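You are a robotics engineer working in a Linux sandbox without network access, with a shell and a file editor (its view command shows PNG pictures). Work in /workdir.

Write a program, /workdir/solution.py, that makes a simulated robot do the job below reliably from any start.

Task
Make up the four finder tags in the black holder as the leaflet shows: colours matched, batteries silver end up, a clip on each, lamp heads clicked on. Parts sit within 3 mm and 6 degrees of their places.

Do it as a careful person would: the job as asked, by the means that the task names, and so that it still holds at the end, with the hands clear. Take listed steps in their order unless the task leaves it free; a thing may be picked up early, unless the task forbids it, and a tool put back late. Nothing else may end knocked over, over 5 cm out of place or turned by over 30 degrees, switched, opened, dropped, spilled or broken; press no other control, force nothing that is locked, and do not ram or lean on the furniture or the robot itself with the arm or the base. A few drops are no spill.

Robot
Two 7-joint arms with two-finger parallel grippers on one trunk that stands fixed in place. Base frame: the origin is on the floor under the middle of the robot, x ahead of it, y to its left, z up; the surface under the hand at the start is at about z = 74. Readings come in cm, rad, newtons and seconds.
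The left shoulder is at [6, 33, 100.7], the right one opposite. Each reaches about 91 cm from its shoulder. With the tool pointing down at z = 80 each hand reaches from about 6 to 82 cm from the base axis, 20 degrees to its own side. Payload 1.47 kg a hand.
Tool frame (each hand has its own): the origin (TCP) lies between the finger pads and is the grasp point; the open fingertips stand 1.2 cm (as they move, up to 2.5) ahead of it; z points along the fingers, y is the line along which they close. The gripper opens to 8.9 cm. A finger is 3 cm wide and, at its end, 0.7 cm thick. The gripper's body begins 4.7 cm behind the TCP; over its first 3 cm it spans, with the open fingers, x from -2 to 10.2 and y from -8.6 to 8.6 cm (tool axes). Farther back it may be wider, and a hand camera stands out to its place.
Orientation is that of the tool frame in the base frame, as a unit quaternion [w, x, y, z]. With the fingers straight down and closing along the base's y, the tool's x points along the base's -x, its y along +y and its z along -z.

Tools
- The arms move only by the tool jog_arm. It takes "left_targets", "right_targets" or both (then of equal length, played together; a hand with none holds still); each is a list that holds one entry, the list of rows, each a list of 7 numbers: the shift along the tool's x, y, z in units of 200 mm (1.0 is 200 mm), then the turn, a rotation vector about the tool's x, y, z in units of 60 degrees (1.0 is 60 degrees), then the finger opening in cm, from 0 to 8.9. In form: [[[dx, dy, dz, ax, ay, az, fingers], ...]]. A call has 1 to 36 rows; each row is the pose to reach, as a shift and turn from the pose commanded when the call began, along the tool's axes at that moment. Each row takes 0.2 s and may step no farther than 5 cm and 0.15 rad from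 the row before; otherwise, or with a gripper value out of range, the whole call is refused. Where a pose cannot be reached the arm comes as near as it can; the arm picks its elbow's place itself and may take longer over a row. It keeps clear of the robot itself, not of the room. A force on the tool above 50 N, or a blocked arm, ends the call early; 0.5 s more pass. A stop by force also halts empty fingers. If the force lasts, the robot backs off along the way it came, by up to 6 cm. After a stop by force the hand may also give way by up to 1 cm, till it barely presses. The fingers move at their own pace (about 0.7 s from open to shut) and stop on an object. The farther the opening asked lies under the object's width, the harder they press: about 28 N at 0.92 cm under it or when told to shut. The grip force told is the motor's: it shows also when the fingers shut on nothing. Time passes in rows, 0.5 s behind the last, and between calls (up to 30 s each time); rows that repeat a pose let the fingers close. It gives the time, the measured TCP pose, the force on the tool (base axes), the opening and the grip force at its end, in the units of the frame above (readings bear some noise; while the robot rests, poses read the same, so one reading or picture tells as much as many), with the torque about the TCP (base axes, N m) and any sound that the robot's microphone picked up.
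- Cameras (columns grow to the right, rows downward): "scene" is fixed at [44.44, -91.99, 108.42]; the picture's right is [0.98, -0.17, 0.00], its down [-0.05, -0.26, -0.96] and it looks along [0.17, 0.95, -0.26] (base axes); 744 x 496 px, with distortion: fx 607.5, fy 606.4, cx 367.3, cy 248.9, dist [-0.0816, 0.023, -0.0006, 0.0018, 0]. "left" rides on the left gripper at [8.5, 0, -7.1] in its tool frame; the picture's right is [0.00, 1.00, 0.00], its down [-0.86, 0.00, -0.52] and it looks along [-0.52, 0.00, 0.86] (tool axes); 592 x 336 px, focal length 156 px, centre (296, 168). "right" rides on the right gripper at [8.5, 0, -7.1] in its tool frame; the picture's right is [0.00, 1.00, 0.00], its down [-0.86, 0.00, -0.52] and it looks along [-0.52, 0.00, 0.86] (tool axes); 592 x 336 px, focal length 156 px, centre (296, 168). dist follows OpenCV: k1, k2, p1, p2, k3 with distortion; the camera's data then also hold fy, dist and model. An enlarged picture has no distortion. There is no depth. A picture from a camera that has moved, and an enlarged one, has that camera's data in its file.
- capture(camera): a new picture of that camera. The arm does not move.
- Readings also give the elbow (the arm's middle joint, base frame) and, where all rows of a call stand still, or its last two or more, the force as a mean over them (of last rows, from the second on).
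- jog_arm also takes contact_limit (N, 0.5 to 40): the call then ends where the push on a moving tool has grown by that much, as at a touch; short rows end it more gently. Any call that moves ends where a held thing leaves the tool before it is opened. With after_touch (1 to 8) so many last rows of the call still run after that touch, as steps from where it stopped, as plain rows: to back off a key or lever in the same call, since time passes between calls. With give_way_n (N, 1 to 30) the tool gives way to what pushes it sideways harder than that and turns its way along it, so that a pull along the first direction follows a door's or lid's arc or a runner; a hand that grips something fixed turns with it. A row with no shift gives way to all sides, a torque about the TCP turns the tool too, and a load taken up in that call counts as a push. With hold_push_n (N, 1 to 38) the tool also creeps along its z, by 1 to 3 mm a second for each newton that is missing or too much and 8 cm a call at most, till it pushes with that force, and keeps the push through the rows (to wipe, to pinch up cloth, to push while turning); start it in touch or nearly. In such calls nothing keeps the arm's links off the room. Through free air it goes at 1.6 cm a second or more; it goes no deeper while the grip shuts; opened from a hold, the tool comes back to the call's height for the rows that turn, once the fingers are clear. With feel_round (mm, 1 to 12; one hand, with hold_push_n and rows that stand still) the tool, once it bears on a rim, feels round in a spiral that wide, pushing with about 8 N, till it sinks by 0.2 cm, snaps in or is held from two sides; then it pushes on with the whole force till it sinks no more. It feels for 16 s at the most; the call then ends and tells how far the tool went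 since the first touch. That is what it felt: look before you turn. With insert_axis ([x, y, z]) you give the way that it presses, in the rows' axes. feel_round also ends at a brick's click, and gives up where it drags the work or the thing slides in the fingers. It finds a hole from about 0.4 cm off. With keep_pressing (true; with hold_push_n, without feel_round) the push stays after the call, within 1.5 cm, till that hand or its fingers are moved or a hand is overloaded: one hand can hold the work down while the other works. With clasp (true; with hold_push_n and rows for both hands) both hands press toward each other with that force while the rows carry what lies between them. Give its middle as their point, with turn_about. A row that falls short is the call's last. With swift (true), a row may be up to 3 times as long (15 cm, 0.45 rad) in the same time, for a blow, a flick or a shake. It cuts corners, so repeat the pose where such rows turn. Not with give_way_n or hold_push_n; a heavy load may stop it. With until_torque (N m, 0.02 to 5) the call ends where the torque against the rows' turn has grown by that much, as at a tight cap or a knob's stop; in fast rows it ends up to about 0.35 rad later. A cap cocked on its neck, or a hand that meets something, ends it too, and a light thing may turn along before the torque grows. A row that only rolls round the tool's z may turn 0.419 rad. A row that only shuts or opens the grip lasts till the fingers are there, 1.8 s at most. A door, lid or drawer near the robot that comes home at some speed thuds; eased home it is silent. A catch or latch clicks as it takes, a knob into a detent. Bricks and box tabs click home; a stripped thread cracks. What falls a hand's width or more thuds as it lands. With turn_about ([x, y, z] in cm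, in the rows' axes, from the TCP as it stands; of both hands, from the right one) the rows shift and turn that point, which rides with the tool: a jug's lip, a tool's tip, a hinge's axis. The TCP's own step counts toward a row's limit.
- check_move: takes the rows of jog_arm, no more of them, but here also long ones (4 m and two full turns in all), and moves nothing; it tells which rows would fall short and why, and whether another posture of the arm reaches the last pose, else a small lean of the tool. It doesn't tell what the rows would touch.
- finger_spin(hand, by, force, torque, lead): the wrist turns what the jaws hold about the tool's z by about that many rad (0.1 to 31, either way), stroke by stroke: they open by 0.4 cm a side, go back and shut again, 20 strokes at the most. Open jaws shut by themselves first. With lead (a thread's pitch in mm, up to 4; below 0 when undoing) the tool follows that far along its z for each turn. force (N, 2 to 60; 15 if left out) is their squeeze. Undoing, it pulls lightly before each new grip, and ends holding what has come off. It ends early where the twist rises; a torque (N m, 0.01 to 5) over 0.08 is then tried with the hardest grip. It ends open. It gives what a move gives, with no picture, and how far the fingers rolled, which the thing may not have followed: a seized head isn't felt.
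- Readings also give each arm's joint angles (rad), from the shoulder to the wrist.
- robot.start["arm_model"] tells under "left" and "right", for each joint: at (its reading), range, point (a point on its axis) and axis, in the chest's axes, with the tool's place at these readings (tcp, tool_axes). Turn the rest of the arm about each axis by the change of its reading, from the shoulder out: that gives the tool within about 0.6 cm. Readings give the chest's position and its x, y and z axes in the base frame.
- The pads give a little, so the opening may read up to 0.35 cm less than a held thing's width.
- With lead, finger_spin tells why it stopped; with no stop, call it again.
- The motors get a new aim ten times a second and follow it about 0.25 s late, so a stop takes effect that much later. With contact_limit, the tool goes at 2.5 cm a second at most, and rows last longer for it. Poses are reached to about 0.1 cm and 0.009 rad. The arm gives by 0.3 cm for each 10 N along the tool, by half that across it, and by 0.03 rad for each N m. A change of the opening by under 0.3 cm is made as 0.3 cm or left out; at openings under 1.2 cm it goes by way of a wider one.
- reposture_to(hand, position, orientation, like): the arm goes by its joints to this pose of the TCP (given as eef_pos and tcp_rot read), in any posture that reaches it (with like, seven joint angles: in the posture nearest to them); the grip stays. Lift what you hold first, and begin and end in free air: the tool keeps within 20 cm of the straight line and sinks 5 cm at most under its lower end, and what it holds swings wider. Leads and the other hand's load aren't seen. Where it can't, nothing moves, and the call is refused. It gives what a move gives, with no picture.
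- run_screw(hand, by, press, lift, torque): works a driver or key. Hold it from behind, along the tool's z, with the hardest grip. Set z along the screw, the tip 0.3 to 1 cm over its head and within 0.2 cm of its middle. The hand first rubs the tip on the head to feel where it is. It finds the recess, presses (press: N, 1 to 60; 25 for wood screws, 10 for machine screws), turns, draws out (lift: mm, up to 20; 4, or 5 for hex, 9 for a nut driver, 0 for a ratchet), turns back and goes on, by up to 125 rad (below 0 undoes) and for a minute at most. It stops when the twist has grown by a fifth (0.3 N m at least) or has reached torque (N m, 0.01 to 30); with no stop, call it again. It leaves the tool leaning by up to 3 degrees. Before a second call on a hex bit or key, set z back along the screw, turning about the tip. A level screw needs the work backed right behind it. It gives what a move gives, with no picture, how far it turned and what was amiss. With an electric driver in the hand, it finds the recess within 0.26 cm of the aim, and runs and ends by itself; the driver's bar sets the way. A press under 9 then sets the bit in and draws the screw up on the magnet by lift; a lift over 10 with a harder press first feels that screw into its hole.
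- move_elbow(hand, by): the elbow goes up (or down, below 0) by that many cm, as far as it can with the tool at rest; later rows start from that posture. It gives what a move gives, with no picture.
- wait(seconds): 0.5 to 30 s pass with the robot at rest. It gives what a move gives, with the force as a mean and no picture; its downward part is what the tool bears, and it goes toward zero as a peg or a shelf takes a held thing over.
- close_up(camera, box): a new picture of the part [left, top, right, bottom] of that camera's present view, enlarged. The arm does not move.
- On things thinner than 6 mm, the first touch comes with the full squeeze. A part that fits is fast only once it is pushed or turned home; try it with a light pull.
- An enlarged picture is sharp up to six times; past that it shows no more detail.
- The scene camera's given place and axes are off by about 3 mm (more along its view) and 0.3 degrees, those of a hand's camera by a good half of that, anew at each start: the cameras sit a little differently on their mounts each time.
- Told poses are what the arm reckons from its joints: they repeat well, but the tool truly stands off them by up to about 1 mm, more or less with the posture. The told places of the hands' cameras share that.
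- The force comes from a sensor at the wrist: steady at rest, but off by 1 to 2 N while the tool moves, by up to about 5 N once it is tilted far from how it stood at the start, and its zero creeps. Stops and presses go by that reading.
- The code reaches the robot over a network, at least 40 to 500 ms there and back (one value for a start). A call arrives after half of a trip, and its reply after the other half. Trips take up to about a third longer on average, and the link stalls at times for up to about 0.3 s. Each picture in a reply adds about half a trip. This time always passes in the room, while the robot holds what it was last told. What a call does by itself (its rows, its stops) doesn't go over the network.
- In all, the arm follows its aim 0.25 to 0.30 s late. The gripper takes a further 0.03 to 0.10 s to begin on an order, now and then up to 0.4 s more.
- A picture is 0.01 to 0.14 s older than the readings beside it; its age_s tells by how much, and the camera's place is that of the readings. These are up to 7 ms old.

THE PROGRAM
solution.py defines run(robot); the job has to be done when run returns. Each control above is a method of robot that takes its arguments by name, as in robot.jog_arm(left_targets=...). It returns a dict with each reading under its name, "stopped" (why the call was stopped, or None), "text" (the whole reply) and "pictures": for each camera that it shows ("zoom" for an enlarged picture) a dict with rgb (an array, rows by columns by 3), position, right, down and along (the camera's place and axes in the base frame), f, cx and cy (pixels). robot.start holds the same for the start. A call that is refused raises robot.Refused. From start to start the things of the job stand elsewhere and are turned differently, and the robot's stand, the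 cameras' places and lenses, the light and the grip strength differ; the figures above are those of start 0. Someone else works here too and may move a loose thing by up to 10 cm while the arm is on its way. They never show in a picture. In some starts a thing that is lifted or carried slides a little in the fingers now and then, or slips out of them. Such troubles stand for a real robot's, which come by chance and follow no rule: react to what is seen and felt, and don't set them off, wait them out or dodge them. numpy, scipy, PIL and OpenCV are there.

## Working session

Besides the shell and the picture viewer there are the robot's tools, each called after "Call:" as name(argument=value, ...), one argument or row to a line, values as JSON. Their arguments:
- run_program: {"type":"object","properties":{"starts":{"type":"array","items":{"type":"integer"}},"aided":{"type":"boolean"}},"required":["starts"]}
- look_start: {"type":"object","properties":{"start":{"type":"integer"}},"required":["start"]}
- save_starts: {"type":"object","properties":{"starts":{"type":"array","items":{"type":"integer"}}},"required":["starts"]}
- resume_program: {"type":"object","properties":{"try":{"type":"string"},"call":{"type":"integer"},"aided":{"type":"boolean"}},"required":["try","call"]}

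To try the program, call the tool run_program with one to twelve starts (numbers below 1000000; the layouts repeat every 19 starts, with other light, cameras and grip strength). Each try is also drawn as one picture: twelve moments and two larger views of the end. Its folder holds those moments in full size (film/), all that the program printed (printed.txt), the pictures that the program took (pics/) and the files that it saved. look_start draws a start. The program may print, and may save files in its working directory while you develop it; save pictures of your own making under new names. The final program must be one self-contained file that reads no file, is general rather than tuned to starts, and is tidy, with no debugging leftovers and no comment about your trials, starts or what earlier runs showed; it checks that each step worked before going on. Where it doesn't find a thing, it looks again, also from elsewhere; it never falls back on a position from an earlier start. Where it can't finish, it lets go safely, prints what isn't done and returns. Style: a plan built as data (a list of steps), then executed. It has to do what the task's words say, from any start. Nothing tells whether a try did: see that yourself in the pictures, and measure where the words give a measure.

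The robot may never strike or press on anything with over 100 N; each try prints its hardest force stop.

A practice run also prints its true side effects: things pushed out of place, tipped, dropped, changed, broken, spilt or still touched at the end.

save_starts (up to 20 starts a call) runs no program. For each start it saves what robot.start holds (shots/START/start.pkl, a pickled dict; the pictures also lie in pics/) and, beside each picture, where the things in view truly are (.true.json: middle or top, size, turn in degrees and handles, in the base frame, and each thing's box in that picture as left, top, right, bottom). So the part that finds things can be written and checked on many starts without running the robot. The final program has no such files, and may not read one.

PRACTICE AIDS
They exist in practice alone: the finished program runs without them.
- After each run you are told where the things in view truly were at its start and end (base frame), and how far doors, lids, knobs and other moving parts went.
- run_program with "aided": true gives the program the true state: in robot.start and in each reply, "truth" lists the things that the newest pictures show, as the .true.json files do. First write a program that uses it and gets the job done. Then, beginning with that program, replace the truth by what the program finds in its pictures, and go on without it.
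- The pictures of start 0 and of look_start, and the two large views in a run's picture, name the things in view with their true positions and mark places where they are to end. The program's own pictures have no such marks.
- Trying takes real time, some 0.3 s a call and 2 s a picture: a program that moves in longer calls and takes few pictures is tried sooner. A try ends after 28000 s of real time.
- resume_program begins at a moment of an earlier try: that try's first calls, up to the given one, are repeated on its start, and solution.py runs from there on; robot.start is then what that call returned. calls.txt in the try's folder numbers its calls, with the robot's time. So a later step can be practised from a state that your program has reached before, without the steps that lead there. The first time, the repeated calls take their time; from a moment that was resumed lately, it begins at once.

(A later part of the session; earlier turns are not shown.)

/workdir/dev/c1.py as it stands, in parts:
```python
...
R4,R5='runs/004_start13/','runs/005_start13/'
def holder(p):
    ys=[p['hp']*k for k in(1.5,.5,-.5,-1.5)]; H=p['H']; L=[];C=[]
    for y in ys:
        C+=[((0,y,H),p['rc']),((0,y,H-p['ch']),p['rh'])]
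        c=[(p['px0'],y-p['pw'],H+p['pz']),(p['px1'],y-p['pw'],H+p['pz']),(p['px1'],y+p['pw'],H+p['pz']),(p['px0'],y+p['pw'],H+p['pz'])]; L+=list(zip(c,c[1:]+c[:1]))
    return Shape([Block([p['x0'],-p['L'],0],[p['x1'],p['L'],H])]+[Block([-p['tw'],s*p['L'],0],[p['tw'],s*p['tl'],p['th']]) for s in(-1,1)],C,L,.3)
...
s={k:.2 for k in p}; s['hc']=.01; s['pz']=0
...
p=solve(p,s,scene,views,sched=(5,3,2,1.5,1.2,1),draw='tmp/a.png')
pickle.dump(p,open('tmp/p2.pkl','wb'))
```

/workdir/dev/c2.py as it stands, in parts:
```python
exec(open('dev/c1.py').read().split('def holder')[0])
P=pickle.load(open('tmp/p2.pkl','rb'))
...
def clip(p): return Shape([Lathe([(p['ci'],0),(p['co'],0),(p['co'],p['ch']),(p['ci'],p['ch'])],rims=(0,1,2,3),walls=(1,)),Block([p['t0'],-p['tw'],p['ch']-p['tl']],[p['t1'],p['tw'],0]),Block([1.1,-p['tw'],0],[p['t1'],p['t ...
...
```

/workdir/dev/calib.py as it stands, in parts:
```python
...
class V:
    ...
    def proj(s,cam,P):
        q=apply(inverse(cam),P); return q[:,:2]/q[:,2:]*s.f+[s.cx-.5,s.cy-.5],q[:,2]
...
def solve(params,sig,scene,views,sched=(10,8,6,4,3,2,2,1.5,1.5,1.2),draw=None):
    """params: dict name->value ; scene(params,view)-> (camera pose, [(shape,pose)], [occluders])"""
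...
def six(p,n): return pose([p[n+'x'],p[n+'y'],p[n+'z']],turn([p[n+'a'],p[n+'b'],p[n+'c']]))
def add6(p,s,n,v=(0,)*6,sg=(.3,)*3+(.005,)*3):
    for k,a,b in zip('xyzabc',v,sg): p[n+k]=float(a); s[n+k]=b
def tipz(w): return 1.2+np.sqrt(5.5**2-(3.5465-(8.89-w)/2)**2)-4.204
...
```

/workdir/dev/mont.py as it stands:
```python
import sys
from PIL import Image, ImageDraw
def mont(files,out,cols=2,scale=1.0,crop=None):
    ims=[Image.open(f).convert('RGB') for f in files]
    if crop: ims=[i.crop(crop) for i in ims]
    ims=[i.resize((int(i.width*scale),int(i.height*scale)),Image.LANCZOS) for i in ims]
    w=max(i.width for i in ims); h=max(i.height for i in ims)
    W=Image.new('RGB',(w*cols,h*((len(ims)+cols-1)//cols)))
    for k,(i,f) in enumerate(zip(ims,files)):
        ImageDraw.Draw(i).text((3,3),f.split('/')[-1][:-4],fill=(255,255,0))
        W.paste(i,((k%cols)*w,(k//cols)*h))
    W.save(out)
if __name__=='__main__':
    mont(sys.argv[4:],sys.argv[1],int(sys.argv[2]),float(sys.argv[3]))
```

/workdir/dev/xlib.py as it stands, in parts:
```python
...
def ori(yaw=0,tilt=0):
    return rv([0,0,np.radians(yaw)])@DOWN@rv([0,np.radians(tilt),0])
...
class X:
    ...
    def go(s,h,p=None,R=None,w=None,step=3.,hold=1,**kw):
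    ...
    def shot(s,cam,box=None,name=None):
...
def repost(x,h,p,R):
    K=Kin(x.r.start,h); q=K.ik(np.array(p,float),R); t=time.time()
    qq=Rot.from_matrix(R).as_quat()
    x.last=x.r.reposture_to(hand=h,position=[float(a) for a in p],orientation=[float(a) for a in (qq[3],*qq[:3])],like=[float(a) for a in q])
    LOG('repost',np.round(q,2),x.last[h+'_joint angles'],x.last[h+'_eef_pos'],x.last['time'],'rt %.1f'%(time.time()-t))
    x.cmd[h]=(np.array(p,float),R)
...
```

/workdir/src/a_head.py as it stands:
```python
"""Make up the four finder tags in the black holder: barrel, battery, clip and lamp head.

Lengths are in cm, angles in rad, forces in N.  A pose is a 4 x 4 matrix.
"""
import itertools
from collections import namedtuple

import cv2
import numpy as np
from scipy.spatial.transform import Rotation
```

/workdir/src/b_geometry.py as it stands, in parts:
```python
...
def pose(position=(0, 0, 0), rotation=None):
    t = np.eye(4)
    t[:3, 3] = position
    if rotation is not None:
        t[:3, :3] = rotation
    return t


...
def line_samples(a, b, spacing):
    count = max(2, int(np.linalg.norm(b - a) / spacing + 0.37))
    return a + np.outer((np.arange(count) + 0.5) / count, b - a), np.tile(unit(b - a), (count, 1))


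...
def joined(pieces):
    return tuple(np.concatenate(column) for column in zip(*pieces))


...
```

View /workdir/tmp/a.png

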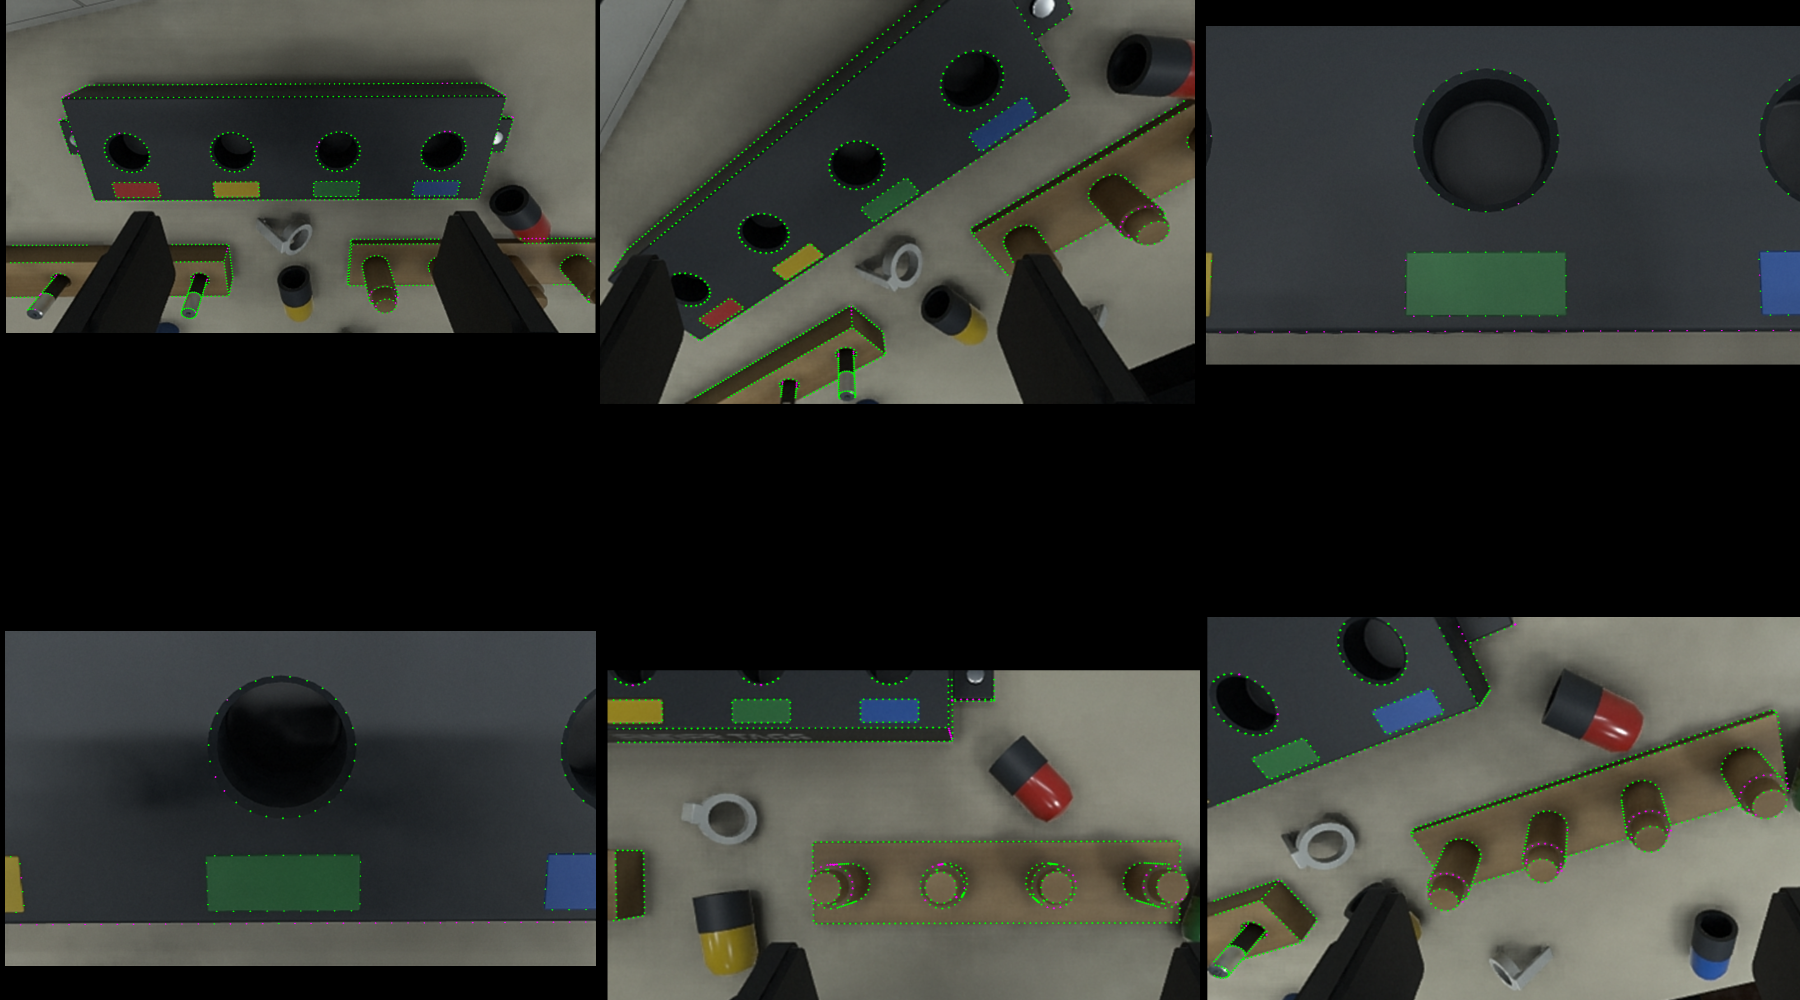

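View /workdir/tmp/b.png

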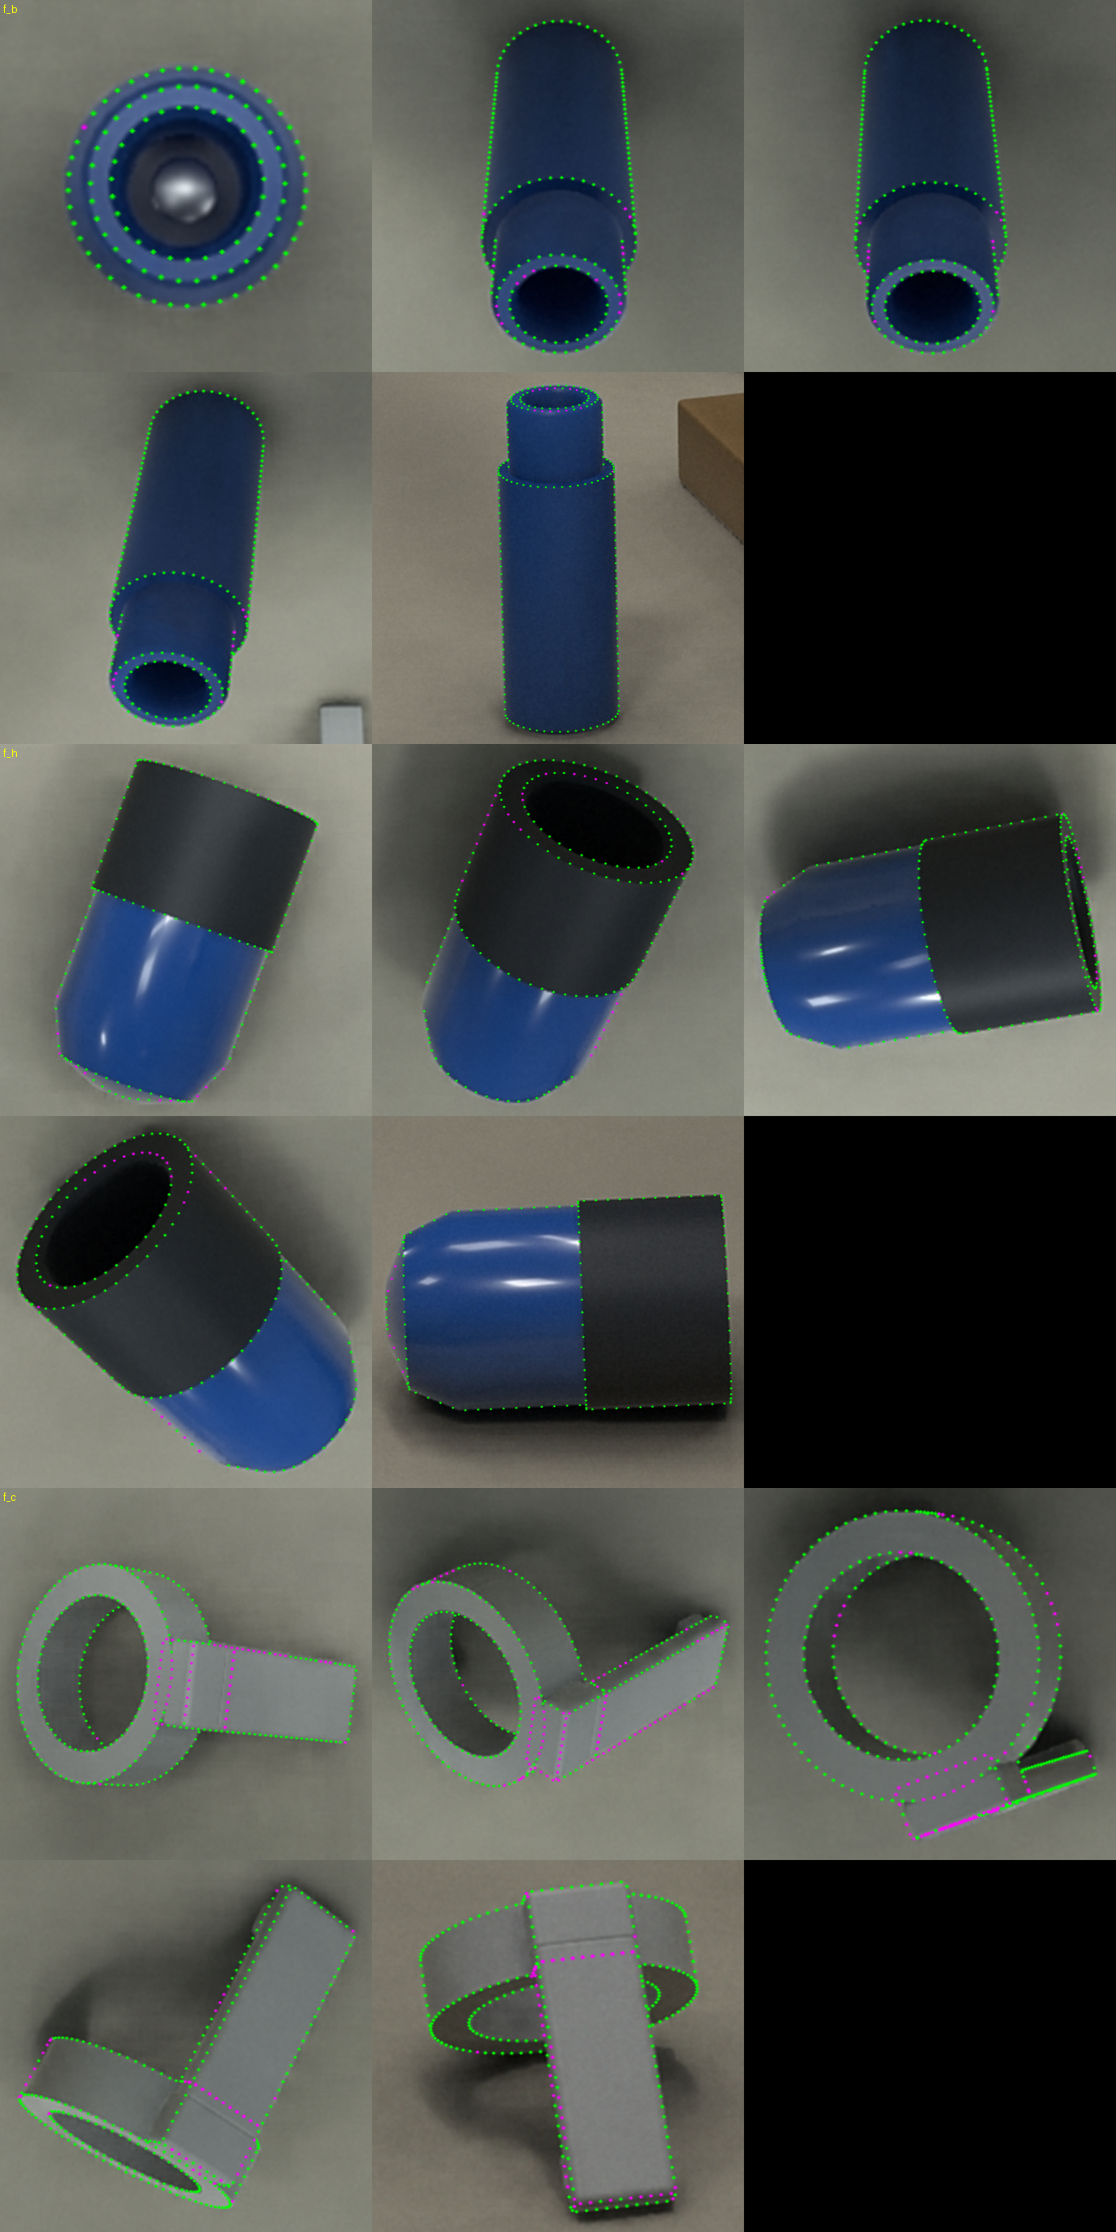

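```bash
cd /workdir
cat > dev/c3.py <<'EOF'
exec(open('dev/c1.py').read().split('def holder')[0])
P=pickle.load(open('tmp/p2.pkl','rb'))
class Lines:
    def __init__(s,L): s.e=joined([line_samples(np.array(a,float),np.array(b,float),.06) for a,b in L])
    def edges(s,eye): return s.e[0],s.e[1],np.ones(len(s.e[0]),bool)
    def hit(s,e,r): return np.full(len(r),np.inf)
def fl(p,w):
    t=tipz(w); L=[]
    for sg in(-1,1):
        y=w/2
        L+=[((-1.1,sg*y,t+p['pt']),(1.1,sg*y,t+p['pt'])),((p['pf'],sg*y,t-.5),(p['pf'],sg*y,t-1.3)),((p['on'],sg*(y+p['ot']),t-.35),(p['on'],sg*(y+p['ot']),t-1.0)),((1.4,sg*(y+.3),t+p['cz']),(1.4,sg*(y+.6),t+p['cz']))]
    return Lines(L)
p=dict(pt=-.05,pf=-1.5,on=1.55,ot=.72,cz=0.); s={k:.2 for k in p}
add6(p,s,'m',[P['m'+k] for k in 'xyzabc'],sg=(.1,.02,.03)+(.001,)*3)
views=[V(f) for f in sorted(glob.glob(R4+'fing*.pkl'))]
for v in views: v.w=float(v.name.split('_')[-2])/10; print(v.read['right_opening'],end=' ')
def scene(p,v):
    w=v.read['right_opening']; return v.told@six(p,'m'),[(fl(p,w),v.tool)],[]
p=solve(p,s,scene,views,sched=(8,6,4,3,2,1.5,1.2,1),draw='tmp/a.png')
add6(p,s,'m',[P['m'+k] for k in 'xyzabc'],sg=(.3,.02,.3)+(.003,)*3)
p=solve(p,s,scene,views,sched=(3,2,1.5,1.2,1))
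EOF
python3 dev/c3.py; grep "56.66" runs/005_start13/log.txt | cut -c60-
```

```text
2.01 2.01 4.52 4.52 8.88 8.88 inl 0.96 rms 0.23
pt=-0.132(0.028)  pf=-1.478(0.021)  on=1.552(0.021)  ot=0.700(0.002)  cz=-0.035(0.034)  mx=-0.063(0.007)  my=-0.026(0.019)  mz=0.224(0.028)  ma=0.003(0.001)  mb=-0.002(0.001)  mc=0.002(0.000)
inl 0.95 rms 0.23
pt=0.026(0.081)  pf=-1.576(0.035)  on=1.454(0.035)  ot=0.700(0.002)  cz=-0.006(0.053)  mx=-0.060(0.008)  my=-0.030(0.019)  mz=0.412(0.081)  ma=0.002(0.002)  mb=-0.003(0.001)  mc=0.002(0.000)
7 -10.39  -6.71] F [-0.3, 0.2, 0.0] w 8.88 q [0.771, 1.117, 0.316, 0.583, -0.361, 1.405, 0.723] stop None [] t 22.5 rt 0.9
```

View /workdir/tmp/a.png

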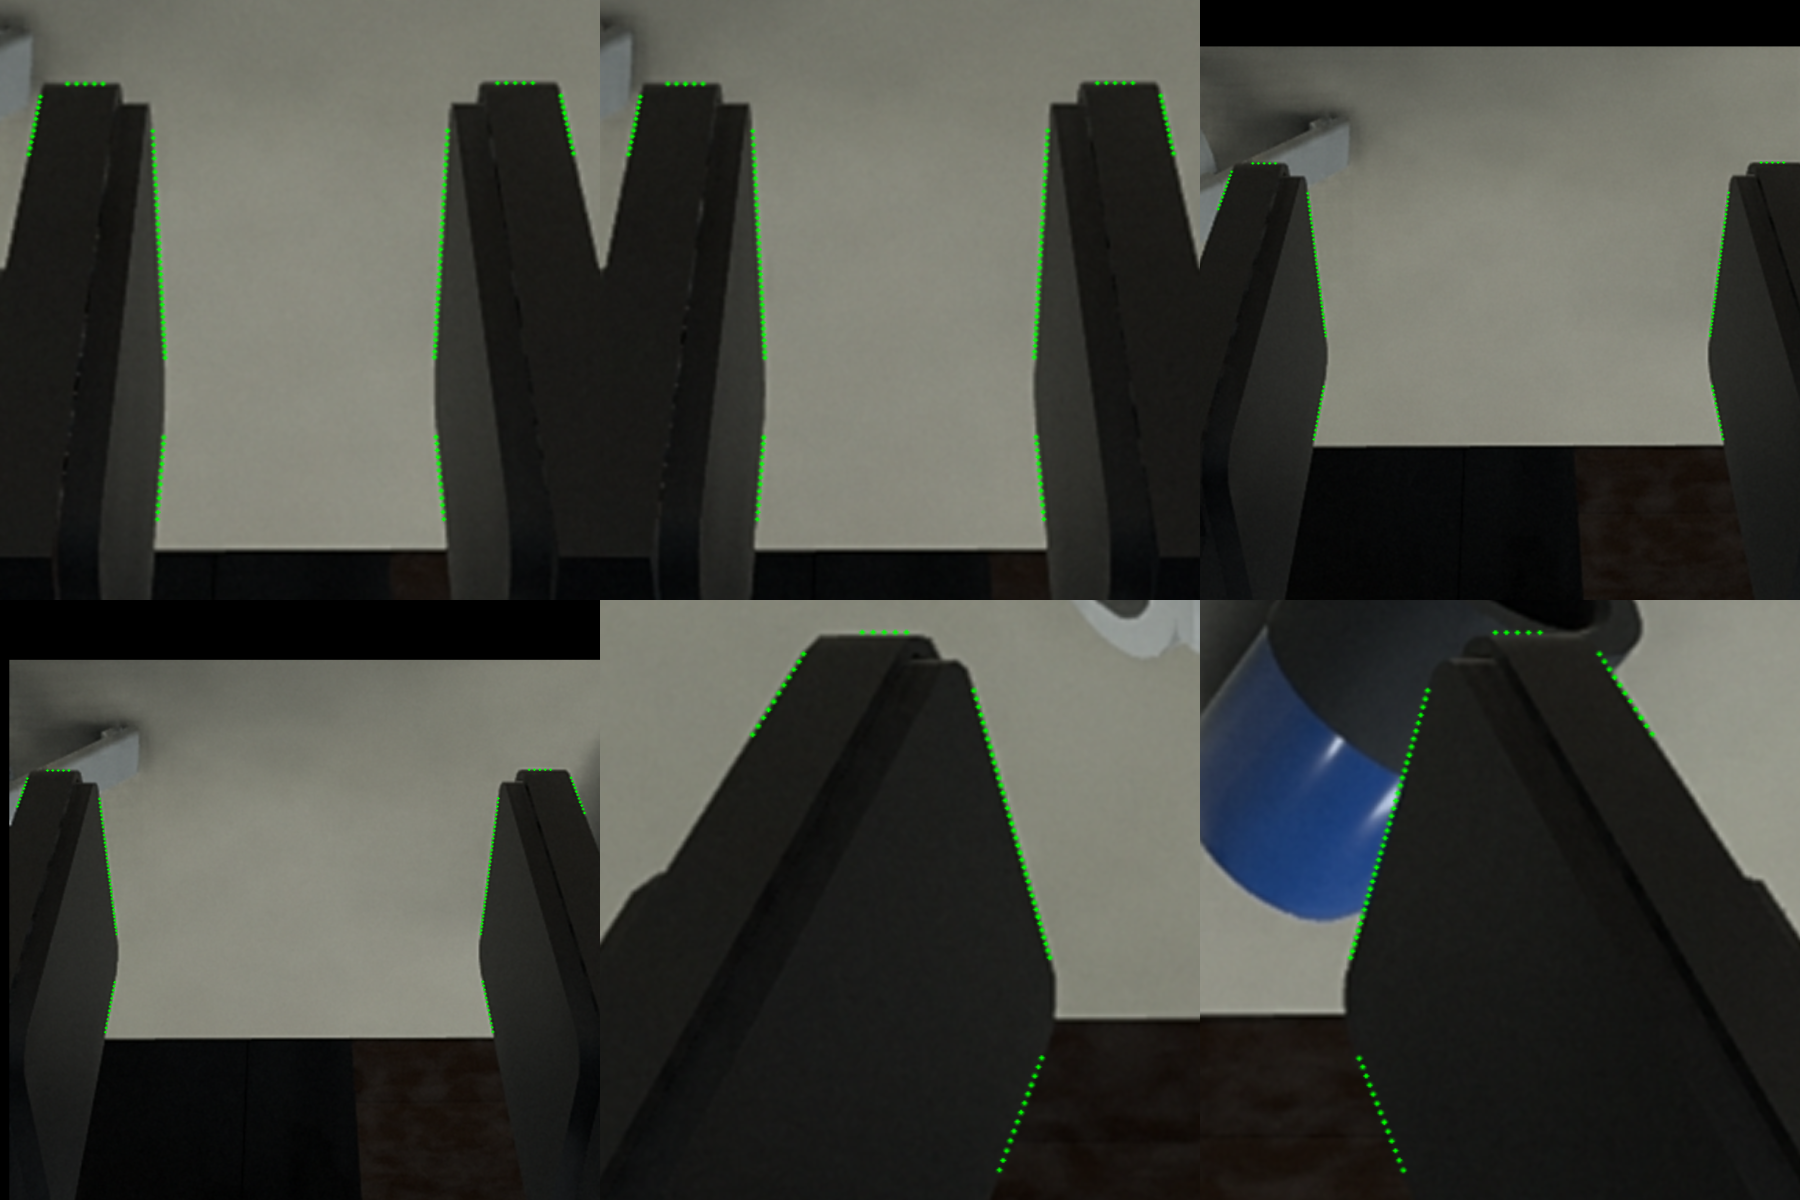

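```bash
cd /workdir
cat > dev/e4.py <<'EOF'
def run(robot):
    x=X(robot); T=robot.start['truth']; b=np.array([t['centre'] for t in T if t['name']=='battery']); 
    hx,hy=b[:,0].mean()+11,b[:,1].max()-7.8-14.5
    pickle.dump((hx,hy,T),open('station.pkl','wb'))
    for h,sg,ys in (('right',-1,(-22,0)),('left',1,(22,))):
        o='left' if h=='right' else 'right'
        repost(x,o,[25,-sg*55,102],ori(180))
        for k,dy in enumerate(ys):
            p=[hx-13,hy+dy,96]; R=ori(180,14)
            if k==0: repost(x,h,p,R)
            else: x.go(h,p,R)
            x.shot(h,name='%s%d_w'%(h,k))
            x.shot(h,[131,5,461,192],name='%s%d_z'%(h,k))
EOF
cat dev/xlib.py dev/e4.py > solution.py
```

```text
(no output)
```

Call:
run_program(
  starts=[1,9,11,17],
  aided=true,
)

```text
start 1: the program ran to its end; ended at 16 s after 11 calls; force stops 0; side effects: none; picture: runs/006_start1/film.png
truly, at the start (base frame, cm): tag barrel middle [67.2, -1.9, 77.2], turned -130.0 degrees; battery middle [61.1, 18.3, 76.7], turned -90.0 degrees; parcel clip middle [66.5, 2.7, 75.2], turned 27.0 degrees; tag barrel middle [64.4, 8.0, 77.2], turned -5.0 degrees; battery middle [61.1, 13.1, 76.7], turned -90.0 degrees; parcel clip middle [46.6, 0.8, 74.4], turned 28.0 degrees; tag barrel middle [63.6, 27.8, 77.2], turned 99.0 degrees; battery middle [61.1, 7.9, 76.7], turned -90.0 degrees; parcel clip middle [52.3, -23.9, 74.4], turned -144.0 degrees; tag barrel middle [48.8, -13.7, 77.2], turned 130.0 degrees; battery middle [61.1, 2.7, 76.7], turned -90.0 degrees; parcel clip middle [63.5, -14.4, 75.7], turned 43.0 degrees; lamp head middle [54.4, 2.4, 75.3], turned -28.0 degrees; lamp head middle [71.0, -22.6, 75.3], turned -40.0 degrees; lamp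 head middle [52.0, -6.4, 75.3], turned 119.0 degrees; lamp head middle [63.3, -6.8, 75.3], turned -139.0 degrees
truly, at the end (base frame, cm): tag barrel middle [67.2, -1.9, 77.2], turned -130.0 degrees; battery middle [61.1, 18.3, 76.7], turned -90.0 degrees; parcel clip middle [66.5, 2.7, 75.2], turned 27.0 degrees; tag barrel middle [64.4, 8.0, 77.2], turned -5.0 degrees; battery middle [61.1, 13.1, 76.7], turned -90.0 degrees; parcel clip middle [46.6, 0.8, 74.4], turned 28.0 degrees; tag barrel middle [63.6, 27.8, 77.2], turned 99.0 degrees; battery middle [61.1, 7.9, 76.7], turned -90.0 degrees; parcel clip middle [52.3, -23.9, 74.4], turned -144.0 degrees; tag barrel middle [48.8, -13.7, 77.2], turned 130.0 degrees; battery middle [61.1, 2.7, 76.7], turned -90.0 degrees; parcel clip middle [63.5, -14.4, 75.7], turned 43.0 degrees; lamp head middle [54.4, 2.4, 75.3], turned -28.0 degrees; lamp head middle [71.0, -22.6, 75.3], turned -40.0 degrees; lamp head middle [52.0, -6.4, 75.3], turned 119.0 degrees; lamp head middle [63.3, -6.8, 75.3], turned -139.0 degrees

start 9: the program ran to its end; ended at 16 s after 11 calls; force stops 0; side effects: none; picture: runs/006_start9/film.png
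truly, at the start (base frame, cm): tag barrel middle [49.7, 4.5, 77.2], turned 86.0 degrees; battery middle [51.1, 23.3, 76.7], turned -90.0 degrees; parcel clip middle [56.2, 13.4, 74.4], turned 102.0 degrees; tag barrel middle [67.8, 18.0, 77.2], turned -160.0 degrees; battery middle [51.1, 18.1, 76.7], turned -90.0 degrees; parcel clip middle [57.8, -11.0, 74.4], turned 24.0 degrees; tag barrel middle [43.9, -9.8, 77.2], turned -88.0 degrees; battery middle [51.1, 12.9, 76.7], turned -90.0 degrees; parcel clip middle [39.6, -1.9, 74.4], turned -46.0 degrees; tag barrel middle [54.8, 32.3, 77.2], turned -29.0 degrees; battery middle [51.1, 7.7, 76.7], turned -90.0 degrees; parcel clip middle [59.0, 8.1, 75.8], turned -42.0 degrees; lamp head middle [42.7, -16.4, 75.3], turned -163.0 degrees; lamp head middle [62.2, -20.2, 75.3], turned -121.0 degrees; lamp head middle [42.9, 11.2, 75.3], turned -158.0 degrees; lamp head middle [55.1, 0.4, 75.3], turned -100.0 degrees
truly, at the end (base frame, cm): tag barrel middle [49.7, 4.5, 77.2], turned 86.0 degrees; battery middle [51.1, 23.3, 76.7], turned -90.0 degrees; parcel clip middle [56.2, 13.4, 74.4], turned 102.0 degrees; tag barrel middle [67.8, 18.0, 77.2], turned -160.0 degrees; battery middle [51.1, 18.1, 76.7], turned -90.0 degrees; parcel clip middle [57.8, -11.0, 74.4], turned 24.0 degrees; tag barrel middle [43.9, -9.8, 77.2], turned -88.0 degrees; battery middle [51.1, 12.9, 76.7], turned -90.0 degrees; parcel clip middle [39.6, -1.9, 74.4], turned -46.0 degrees; tag barrel middle [54.8, 32.3, 77.2], turned -29.0 degrees; battery middle [51.1, 7.7, 76.7], turned -90.0 degrees; parcel clip middle [59.0, 8.1, 75.8], turned -42.0 degrees; lamp head middle [42.7, -16.4, 75.3], turned -163.0 degrees; lamp head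 middle [62.2, -20.2, 75.3], turned -121.0 degrees; lamp head middle [42.9, 11.2, 75.3], turned -158.0 degrees; lamp head middle [55.1, 0.4, 75.3], turned -100.0 degrees

start 11: the program ran to its end; ended at 17 s after 11 calls; force stops 0; side effects: none; picture: runs/006_start11/film.png
truly, at the start (base frame, cm): tag barrel middle [39.1, 19.5, 77.2], turned -77.0 degrees; battery middle [46.1, 18.3, 76.7], turned -90.0 degrees; parcel clip middle [53.9, -11.8, 75.8], turned -73.0 degrees; tag barrel middle [31.9, -5.8, 77.2], turned -112.0 degrees; battery middle [46.1, 13.1, 76.7], turned -90.0 degrees; parcel clip middle [35.8, -21.4, 74.4], turned 46.0 degrees; tag barrel middle [43.7, 25.1, 77.2], turned -95.0 degrees; battery middle [46.1, 7.9, 76.7], turned -90.0 degrees; parcel clip middle [51.3, 7.4, 74.4], turned -175.0 degrees; tag barrel middle [34.3, 0.6, 77.2], turned 15.0 degrees; battery middle [46.1, 2.7, 76.7], turned -90.0 degrees; parcel clip middle [63.1, -29.9, 74.4], turned -69.0 degrees; lamp head middle [46.2, -31.0, 75.3], turned 65.0 degrees; lamp head middle [41.3, 5.8, 75.3], turned 137.0 degrees; lamp head middle [49.6, -24.4, 75.3], turned -90.0 degrees; lamp head middle [46.1, -4.5, 75.3], turned 170.0 degrees
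truly, at the end (base frame, cm): tag barrel middle [39.1, 19.5, 77.2], turned -77.0 degrees; battery middle [46.1, 18.3, 76.7], turned -90.0 degrees; parcel clip middle [53.9, -11.8, 75.8], turned -73.0 degrees; tag barrel middle [31.9, -5.8, 77.2], turned -112.0 degrees; battery middle [46.1, 13.1, 76.7], turned -90.0 degrees; parcel clip middle [35.8, -21.4, 74.4], turned 46.0 degrees; tag barrel middle [43.7, 25.1, 77.2], turned -95.0 degrees; battery middle [46.1, 7.9, 76.7], turned -90.0 degrees; parcel clip middle [51.3, 7.4, 74.4], turned -175.0 degrees; tag barrel middle [34.3, 0.6, 77.2], turned 15.0 degrees; battery middle [46.1, 2.7, 76.7], turned -90.0 degrees; parcel clip middle [63.1, -29.9, 74.4], turned -69.0 degrees; lamp head middle [46.2, -31.0, 75.3], turned 65.0 degrees; lamp head middle [41.3, 5.8, 75.3], turned 137.0 degrees; lamp head middle [49.6, -24.4, 75.3], turned -90.0 degrees; lamp head middle [46.1, -4.5, 75.3], turned 170.0 degrees

start 17: the program ran to its end; ended at 15 s after 11 calls; force stops 0; side effects: none; picture: runs/006_start17/film.png
truly, at the start (base frame, cm): tag barrel middle [47.5, -13.3, 77.2], turned -178.0 degrees; battery middle [46.1, 8.3, 76.7], turned -90.0 degrees; parcel clip middle [38.3, -36.8, 74.4], turned 94.0 degrees; tag barrel middle [55.5, 14.1, 77.2], turned -121.0 degrees; battery middle [46.1, 3.1, 76.7], turned -90.0 degrees; parcel clip middle [47.7, -39.1, 74.6], turned -162.0 degrees; tag barrel middle [37.1, -5.6, 77.2], turned -87.0 degrees; battery middle [46.1, -2.1, 76.7], turned -90.0 degrees; parcel clip middle [50.7, -9.3, 75.2], turned -34.0 degrees; tag barrel middle [48.1, -17.6, 77.2], turned 41.0 degrees; battery middle [46.1, -7.3, 76.7], turned -90.0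 degrees; parcel clip middle [37.6, -14.4, 74.4], turned -31.0 degrees; lamp head middle [33.4, -31.8, 75.3], turned -43.0 degrees; lamp head middle [31.3, -40.6, 75.3], turned -44.0 degrees; lamp head middle [35.6, 4.7, 75.3], turned 124.0 degrees; lamp head middle [41.6, -25.6, 75.3], turned 51.0 degrees
truly, at the end (base frame, cm): tag barrel middle [47.5, -13.3, 77.2], turned -178.0 degrees; battery middle [46.1, 8.3, 76.7], turned -90.0 degrees; parcel clip middle [38.3, -36.8, 74.4], turned 94.0 degrees; tag barrel middle [55.5, 14.1, 77.2], turned -121.0 degrees; battery middle [46.1, 3.1, 76.7], turned -90.0 degrees; parcel clip middle [47.7, -39.1, 74.6], turned -162.0 degrees; tag barrel middle [37.1, -5.6, 77.2], turned -87.0 degrees; battery middle [46.1, -2.1, 76.7], turned -90.0 degrees; parcel clip middle [50.7, -9.3, 75.2], turned -34.0 degrees; tag barrel middle [48.1, -17.6, 77.2], turned 41.0 degrees; battery middle [46.1, -7.3, 76.7], turned -90.0 degrees; parcel clip middle [37.6, -14.4, 74.4], turned -31.0 degrees; lamp head middle [33.4, -31.8, 75.3], turned -43.0 degrees; lamp head middle [31.3, -40.6, 75.3], turned -44.0 degrees; lamp head middle [35.6, 4.7, 75.3], turned 124.0 degrees; lamp head middle [41.6, -25.6, 75.3], turned 51.0 degrees
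```

```bash
cd /workdir; python3 dev/mont.py tmp/a.png 3 1 $(for d in $(ls -d runs/* | tail -4); do echo $d/left0_z.png $d/right1_z.png $d/right0_z.png; done)
```

```text
(no output)
```

View /workdir/tmp/a.png

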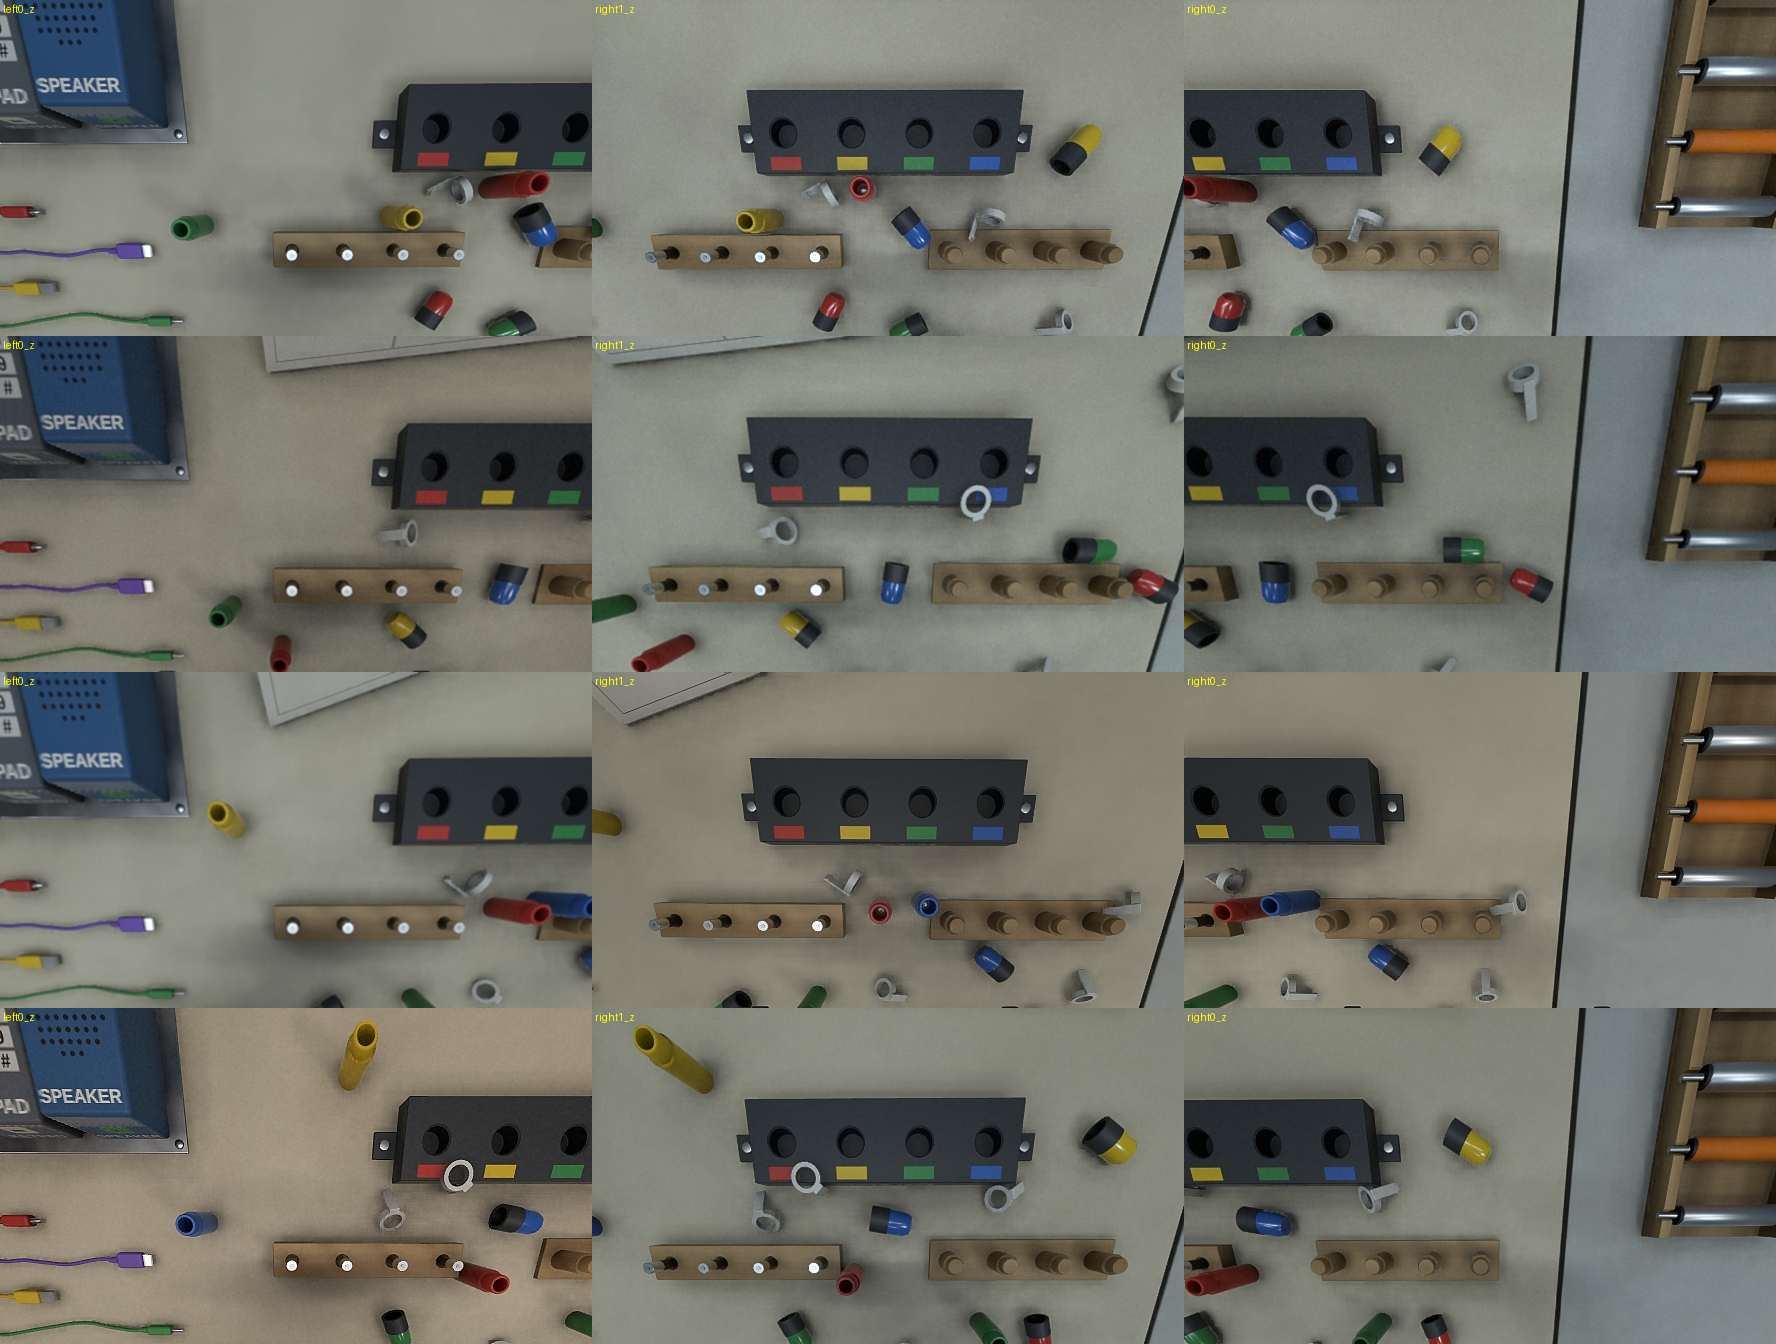

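```bash
cd /workdir; cat > tmp/t.py <<'EOF'
exec(open('dev/calib.py').read())
ims=[]
for d in sorted(glob.glob('runs/006*')):
    hx,hy,T=pickle.load(open(d+'/station.pkl','rb'))
    for n in ('left0_z','right1_z','right0_z'):
        v=V(d+'/'+n+'.pkl'); x=cv2.GaussianBlur(v.rgb.astype(np.float32),(0,0),1.0)+8
        L=np.log(x); c=np.dstack([L[...,0]-L[...,1],L[...,2]-L[...,1],L.mean(2)])
        def at(P):
            uv=v.proj(v.told,np.atleast_2d(P))[0].round().astype(int); ok=(uv[:,0]>0)&(uv[:,0]<591)&(uv[:,1]>0)&(uv[:,1]<335); return c[uv[ok,1],uv[ok,0]]
        g=np.array([[hx+a,hy+b,74] for a in np.arange(-20,8,.5) for b in np.arange(-25,25,.5)]); t=np.median(at(g),0)
        out='%s %s tab %s'%(d[-7:],n,np.round([t[0],t[1],np.exp(t[2])],2))
        for k,P in dict(r=[-2.5,9.3,2.6],y=[-2.5,3.1,2.6],g=[-2.5,-3.1,2.6],b=[-2.5,-9.3,2.6],top=[2,6,2.6],wood=[-11,14.5,1.8]).items():
            a=at(np.array(P)+[hx,hy,74]); 
            if len(a): out+=' %s %s'%(k,' '.join('%.2f'%q for q in a[0]-t))
        print(out)
        e=c-t; ims.append(np.clip(np.dstack([128+e[...,0]*600,128+e[...,2]*100,128+e[...,1]*600]),0,255).astype(np.uint8))
Image.fromarray(np.vstack([np.hstack(ims[i:i+3]) for i in range(0,12,3)])).save('tmp/a.png')
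EOF
python3 tmp/t.py
```

```text
_start1 left0_z tab [-1.0000e-02 -7.0000e-02  1.2186e+02] r 0.88 0.04 -0.41 y 0.12 -1.00 -0.19 g -0.72 -0.39 -0.45 top -0.08 0.17 -0.76 wood 0.14 -0.14 -0.26
_start1 right1_z tab [-2.0000e-02 -7.0000e-02  1.3229e+02] r 0.78 0.06 -0.36 y 0.11 -0.73 -0.06 g -0.57 -0.30 -0.36 b -0.46 0.63 -0.32 top -0.06 0.17 -0.70 wood 0.14 -0.15 -0.24
_start1 right0_z tab [-2.0000e-02 -7.0000e-02  1.3115e+02] y 0.12 -0.99 -0.20 g -0.63 -0.34 -0.46 b -0.41 0.61 -0.28
start11 left0_z tab [ 3.0000e-02 -1.0000e-01  1.1282e+02] r 0.89 0.05 -0.40 y 0.11 -1.01 -0.11 g -0.74 -0.39 -0.46 top -0.08 0.16 -0.77 wood 0.14 -0.14 -0.25
start11 right1_z tab [-3.0000e-02 -8.0000e-02  1.3298e+02] r 0.77 0.06 -0.40 y 0.10 -0.78 -0.05 g -0.57 -0.30 -0.37 b -0.06 0.16 0.28 top -0.08 0.15 -0.73 wood 0.13 -0.16 -0.29
start11 right0_z tab [-3.0000e-02 -8.0000e-02  1.1375e+02] y 0.12 -1.03 -0.22 g -0.65 -0.34 -0.50 b -0.38 0.58 -0.45
start17 left0_z tab [-1.0000e-02 -9.0000e-02  1.1742e+02] r 0.90 0.06 -0.34 y 0.11 -1.00 -0.04 g -0.71 -0.38 -0.42 top -0.10 0.16 -0.70 wood 0.13 -0.14 -0.17
start17 right1_z tab [ 3.0000e-02 -1.2000e-01  1.2098e+02] r 0.79 0.06 -0.40 y 0.10 -0.76 -0.05 g -0.57 -0.30 -0.38 b -0.43 0.62 -0.34 top -0.08 0.16 -0.76 wood 0.15 -0.17 -0.22
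start17 right0_z tab [ 3.0000e-02 -1.2000e-01  1.2044e+02] y 0.12 -1.03 -0.20 g -0.64 -0.34 -0.49 b -0.41 0.60 -0.32
_start9 left0_z tab [ 8.0000e-02 -1.4000e-01  1.2282e+02] r 0.88 0.02 -0.43 y 0.11 -1.03 -0.11 g -0.71 -0.39 -0.42 top -0.07 0.17 -0.77 wood 0.13 -0.15 -0.20
_start9 right1_z tab [-1.0000e-02 -9.0000e-02  1.1675e+02] r 0.73 0.08 -0.37 y 0.10 -0.76 0.01 g -0.57 -0.28 -0.30 b -0.44 0.61 -0.25 top -0.07 0.16 -0.67 wood 0.13 -0.16 -0.14
_start9 right0_z tab [-1.0000e-02 -9.0000e-02  1.1559e+02] y 0.11 -1.05 -0.17 g -0.67 -0.35 -0.48 b -0.41 0.60 -0.32
```

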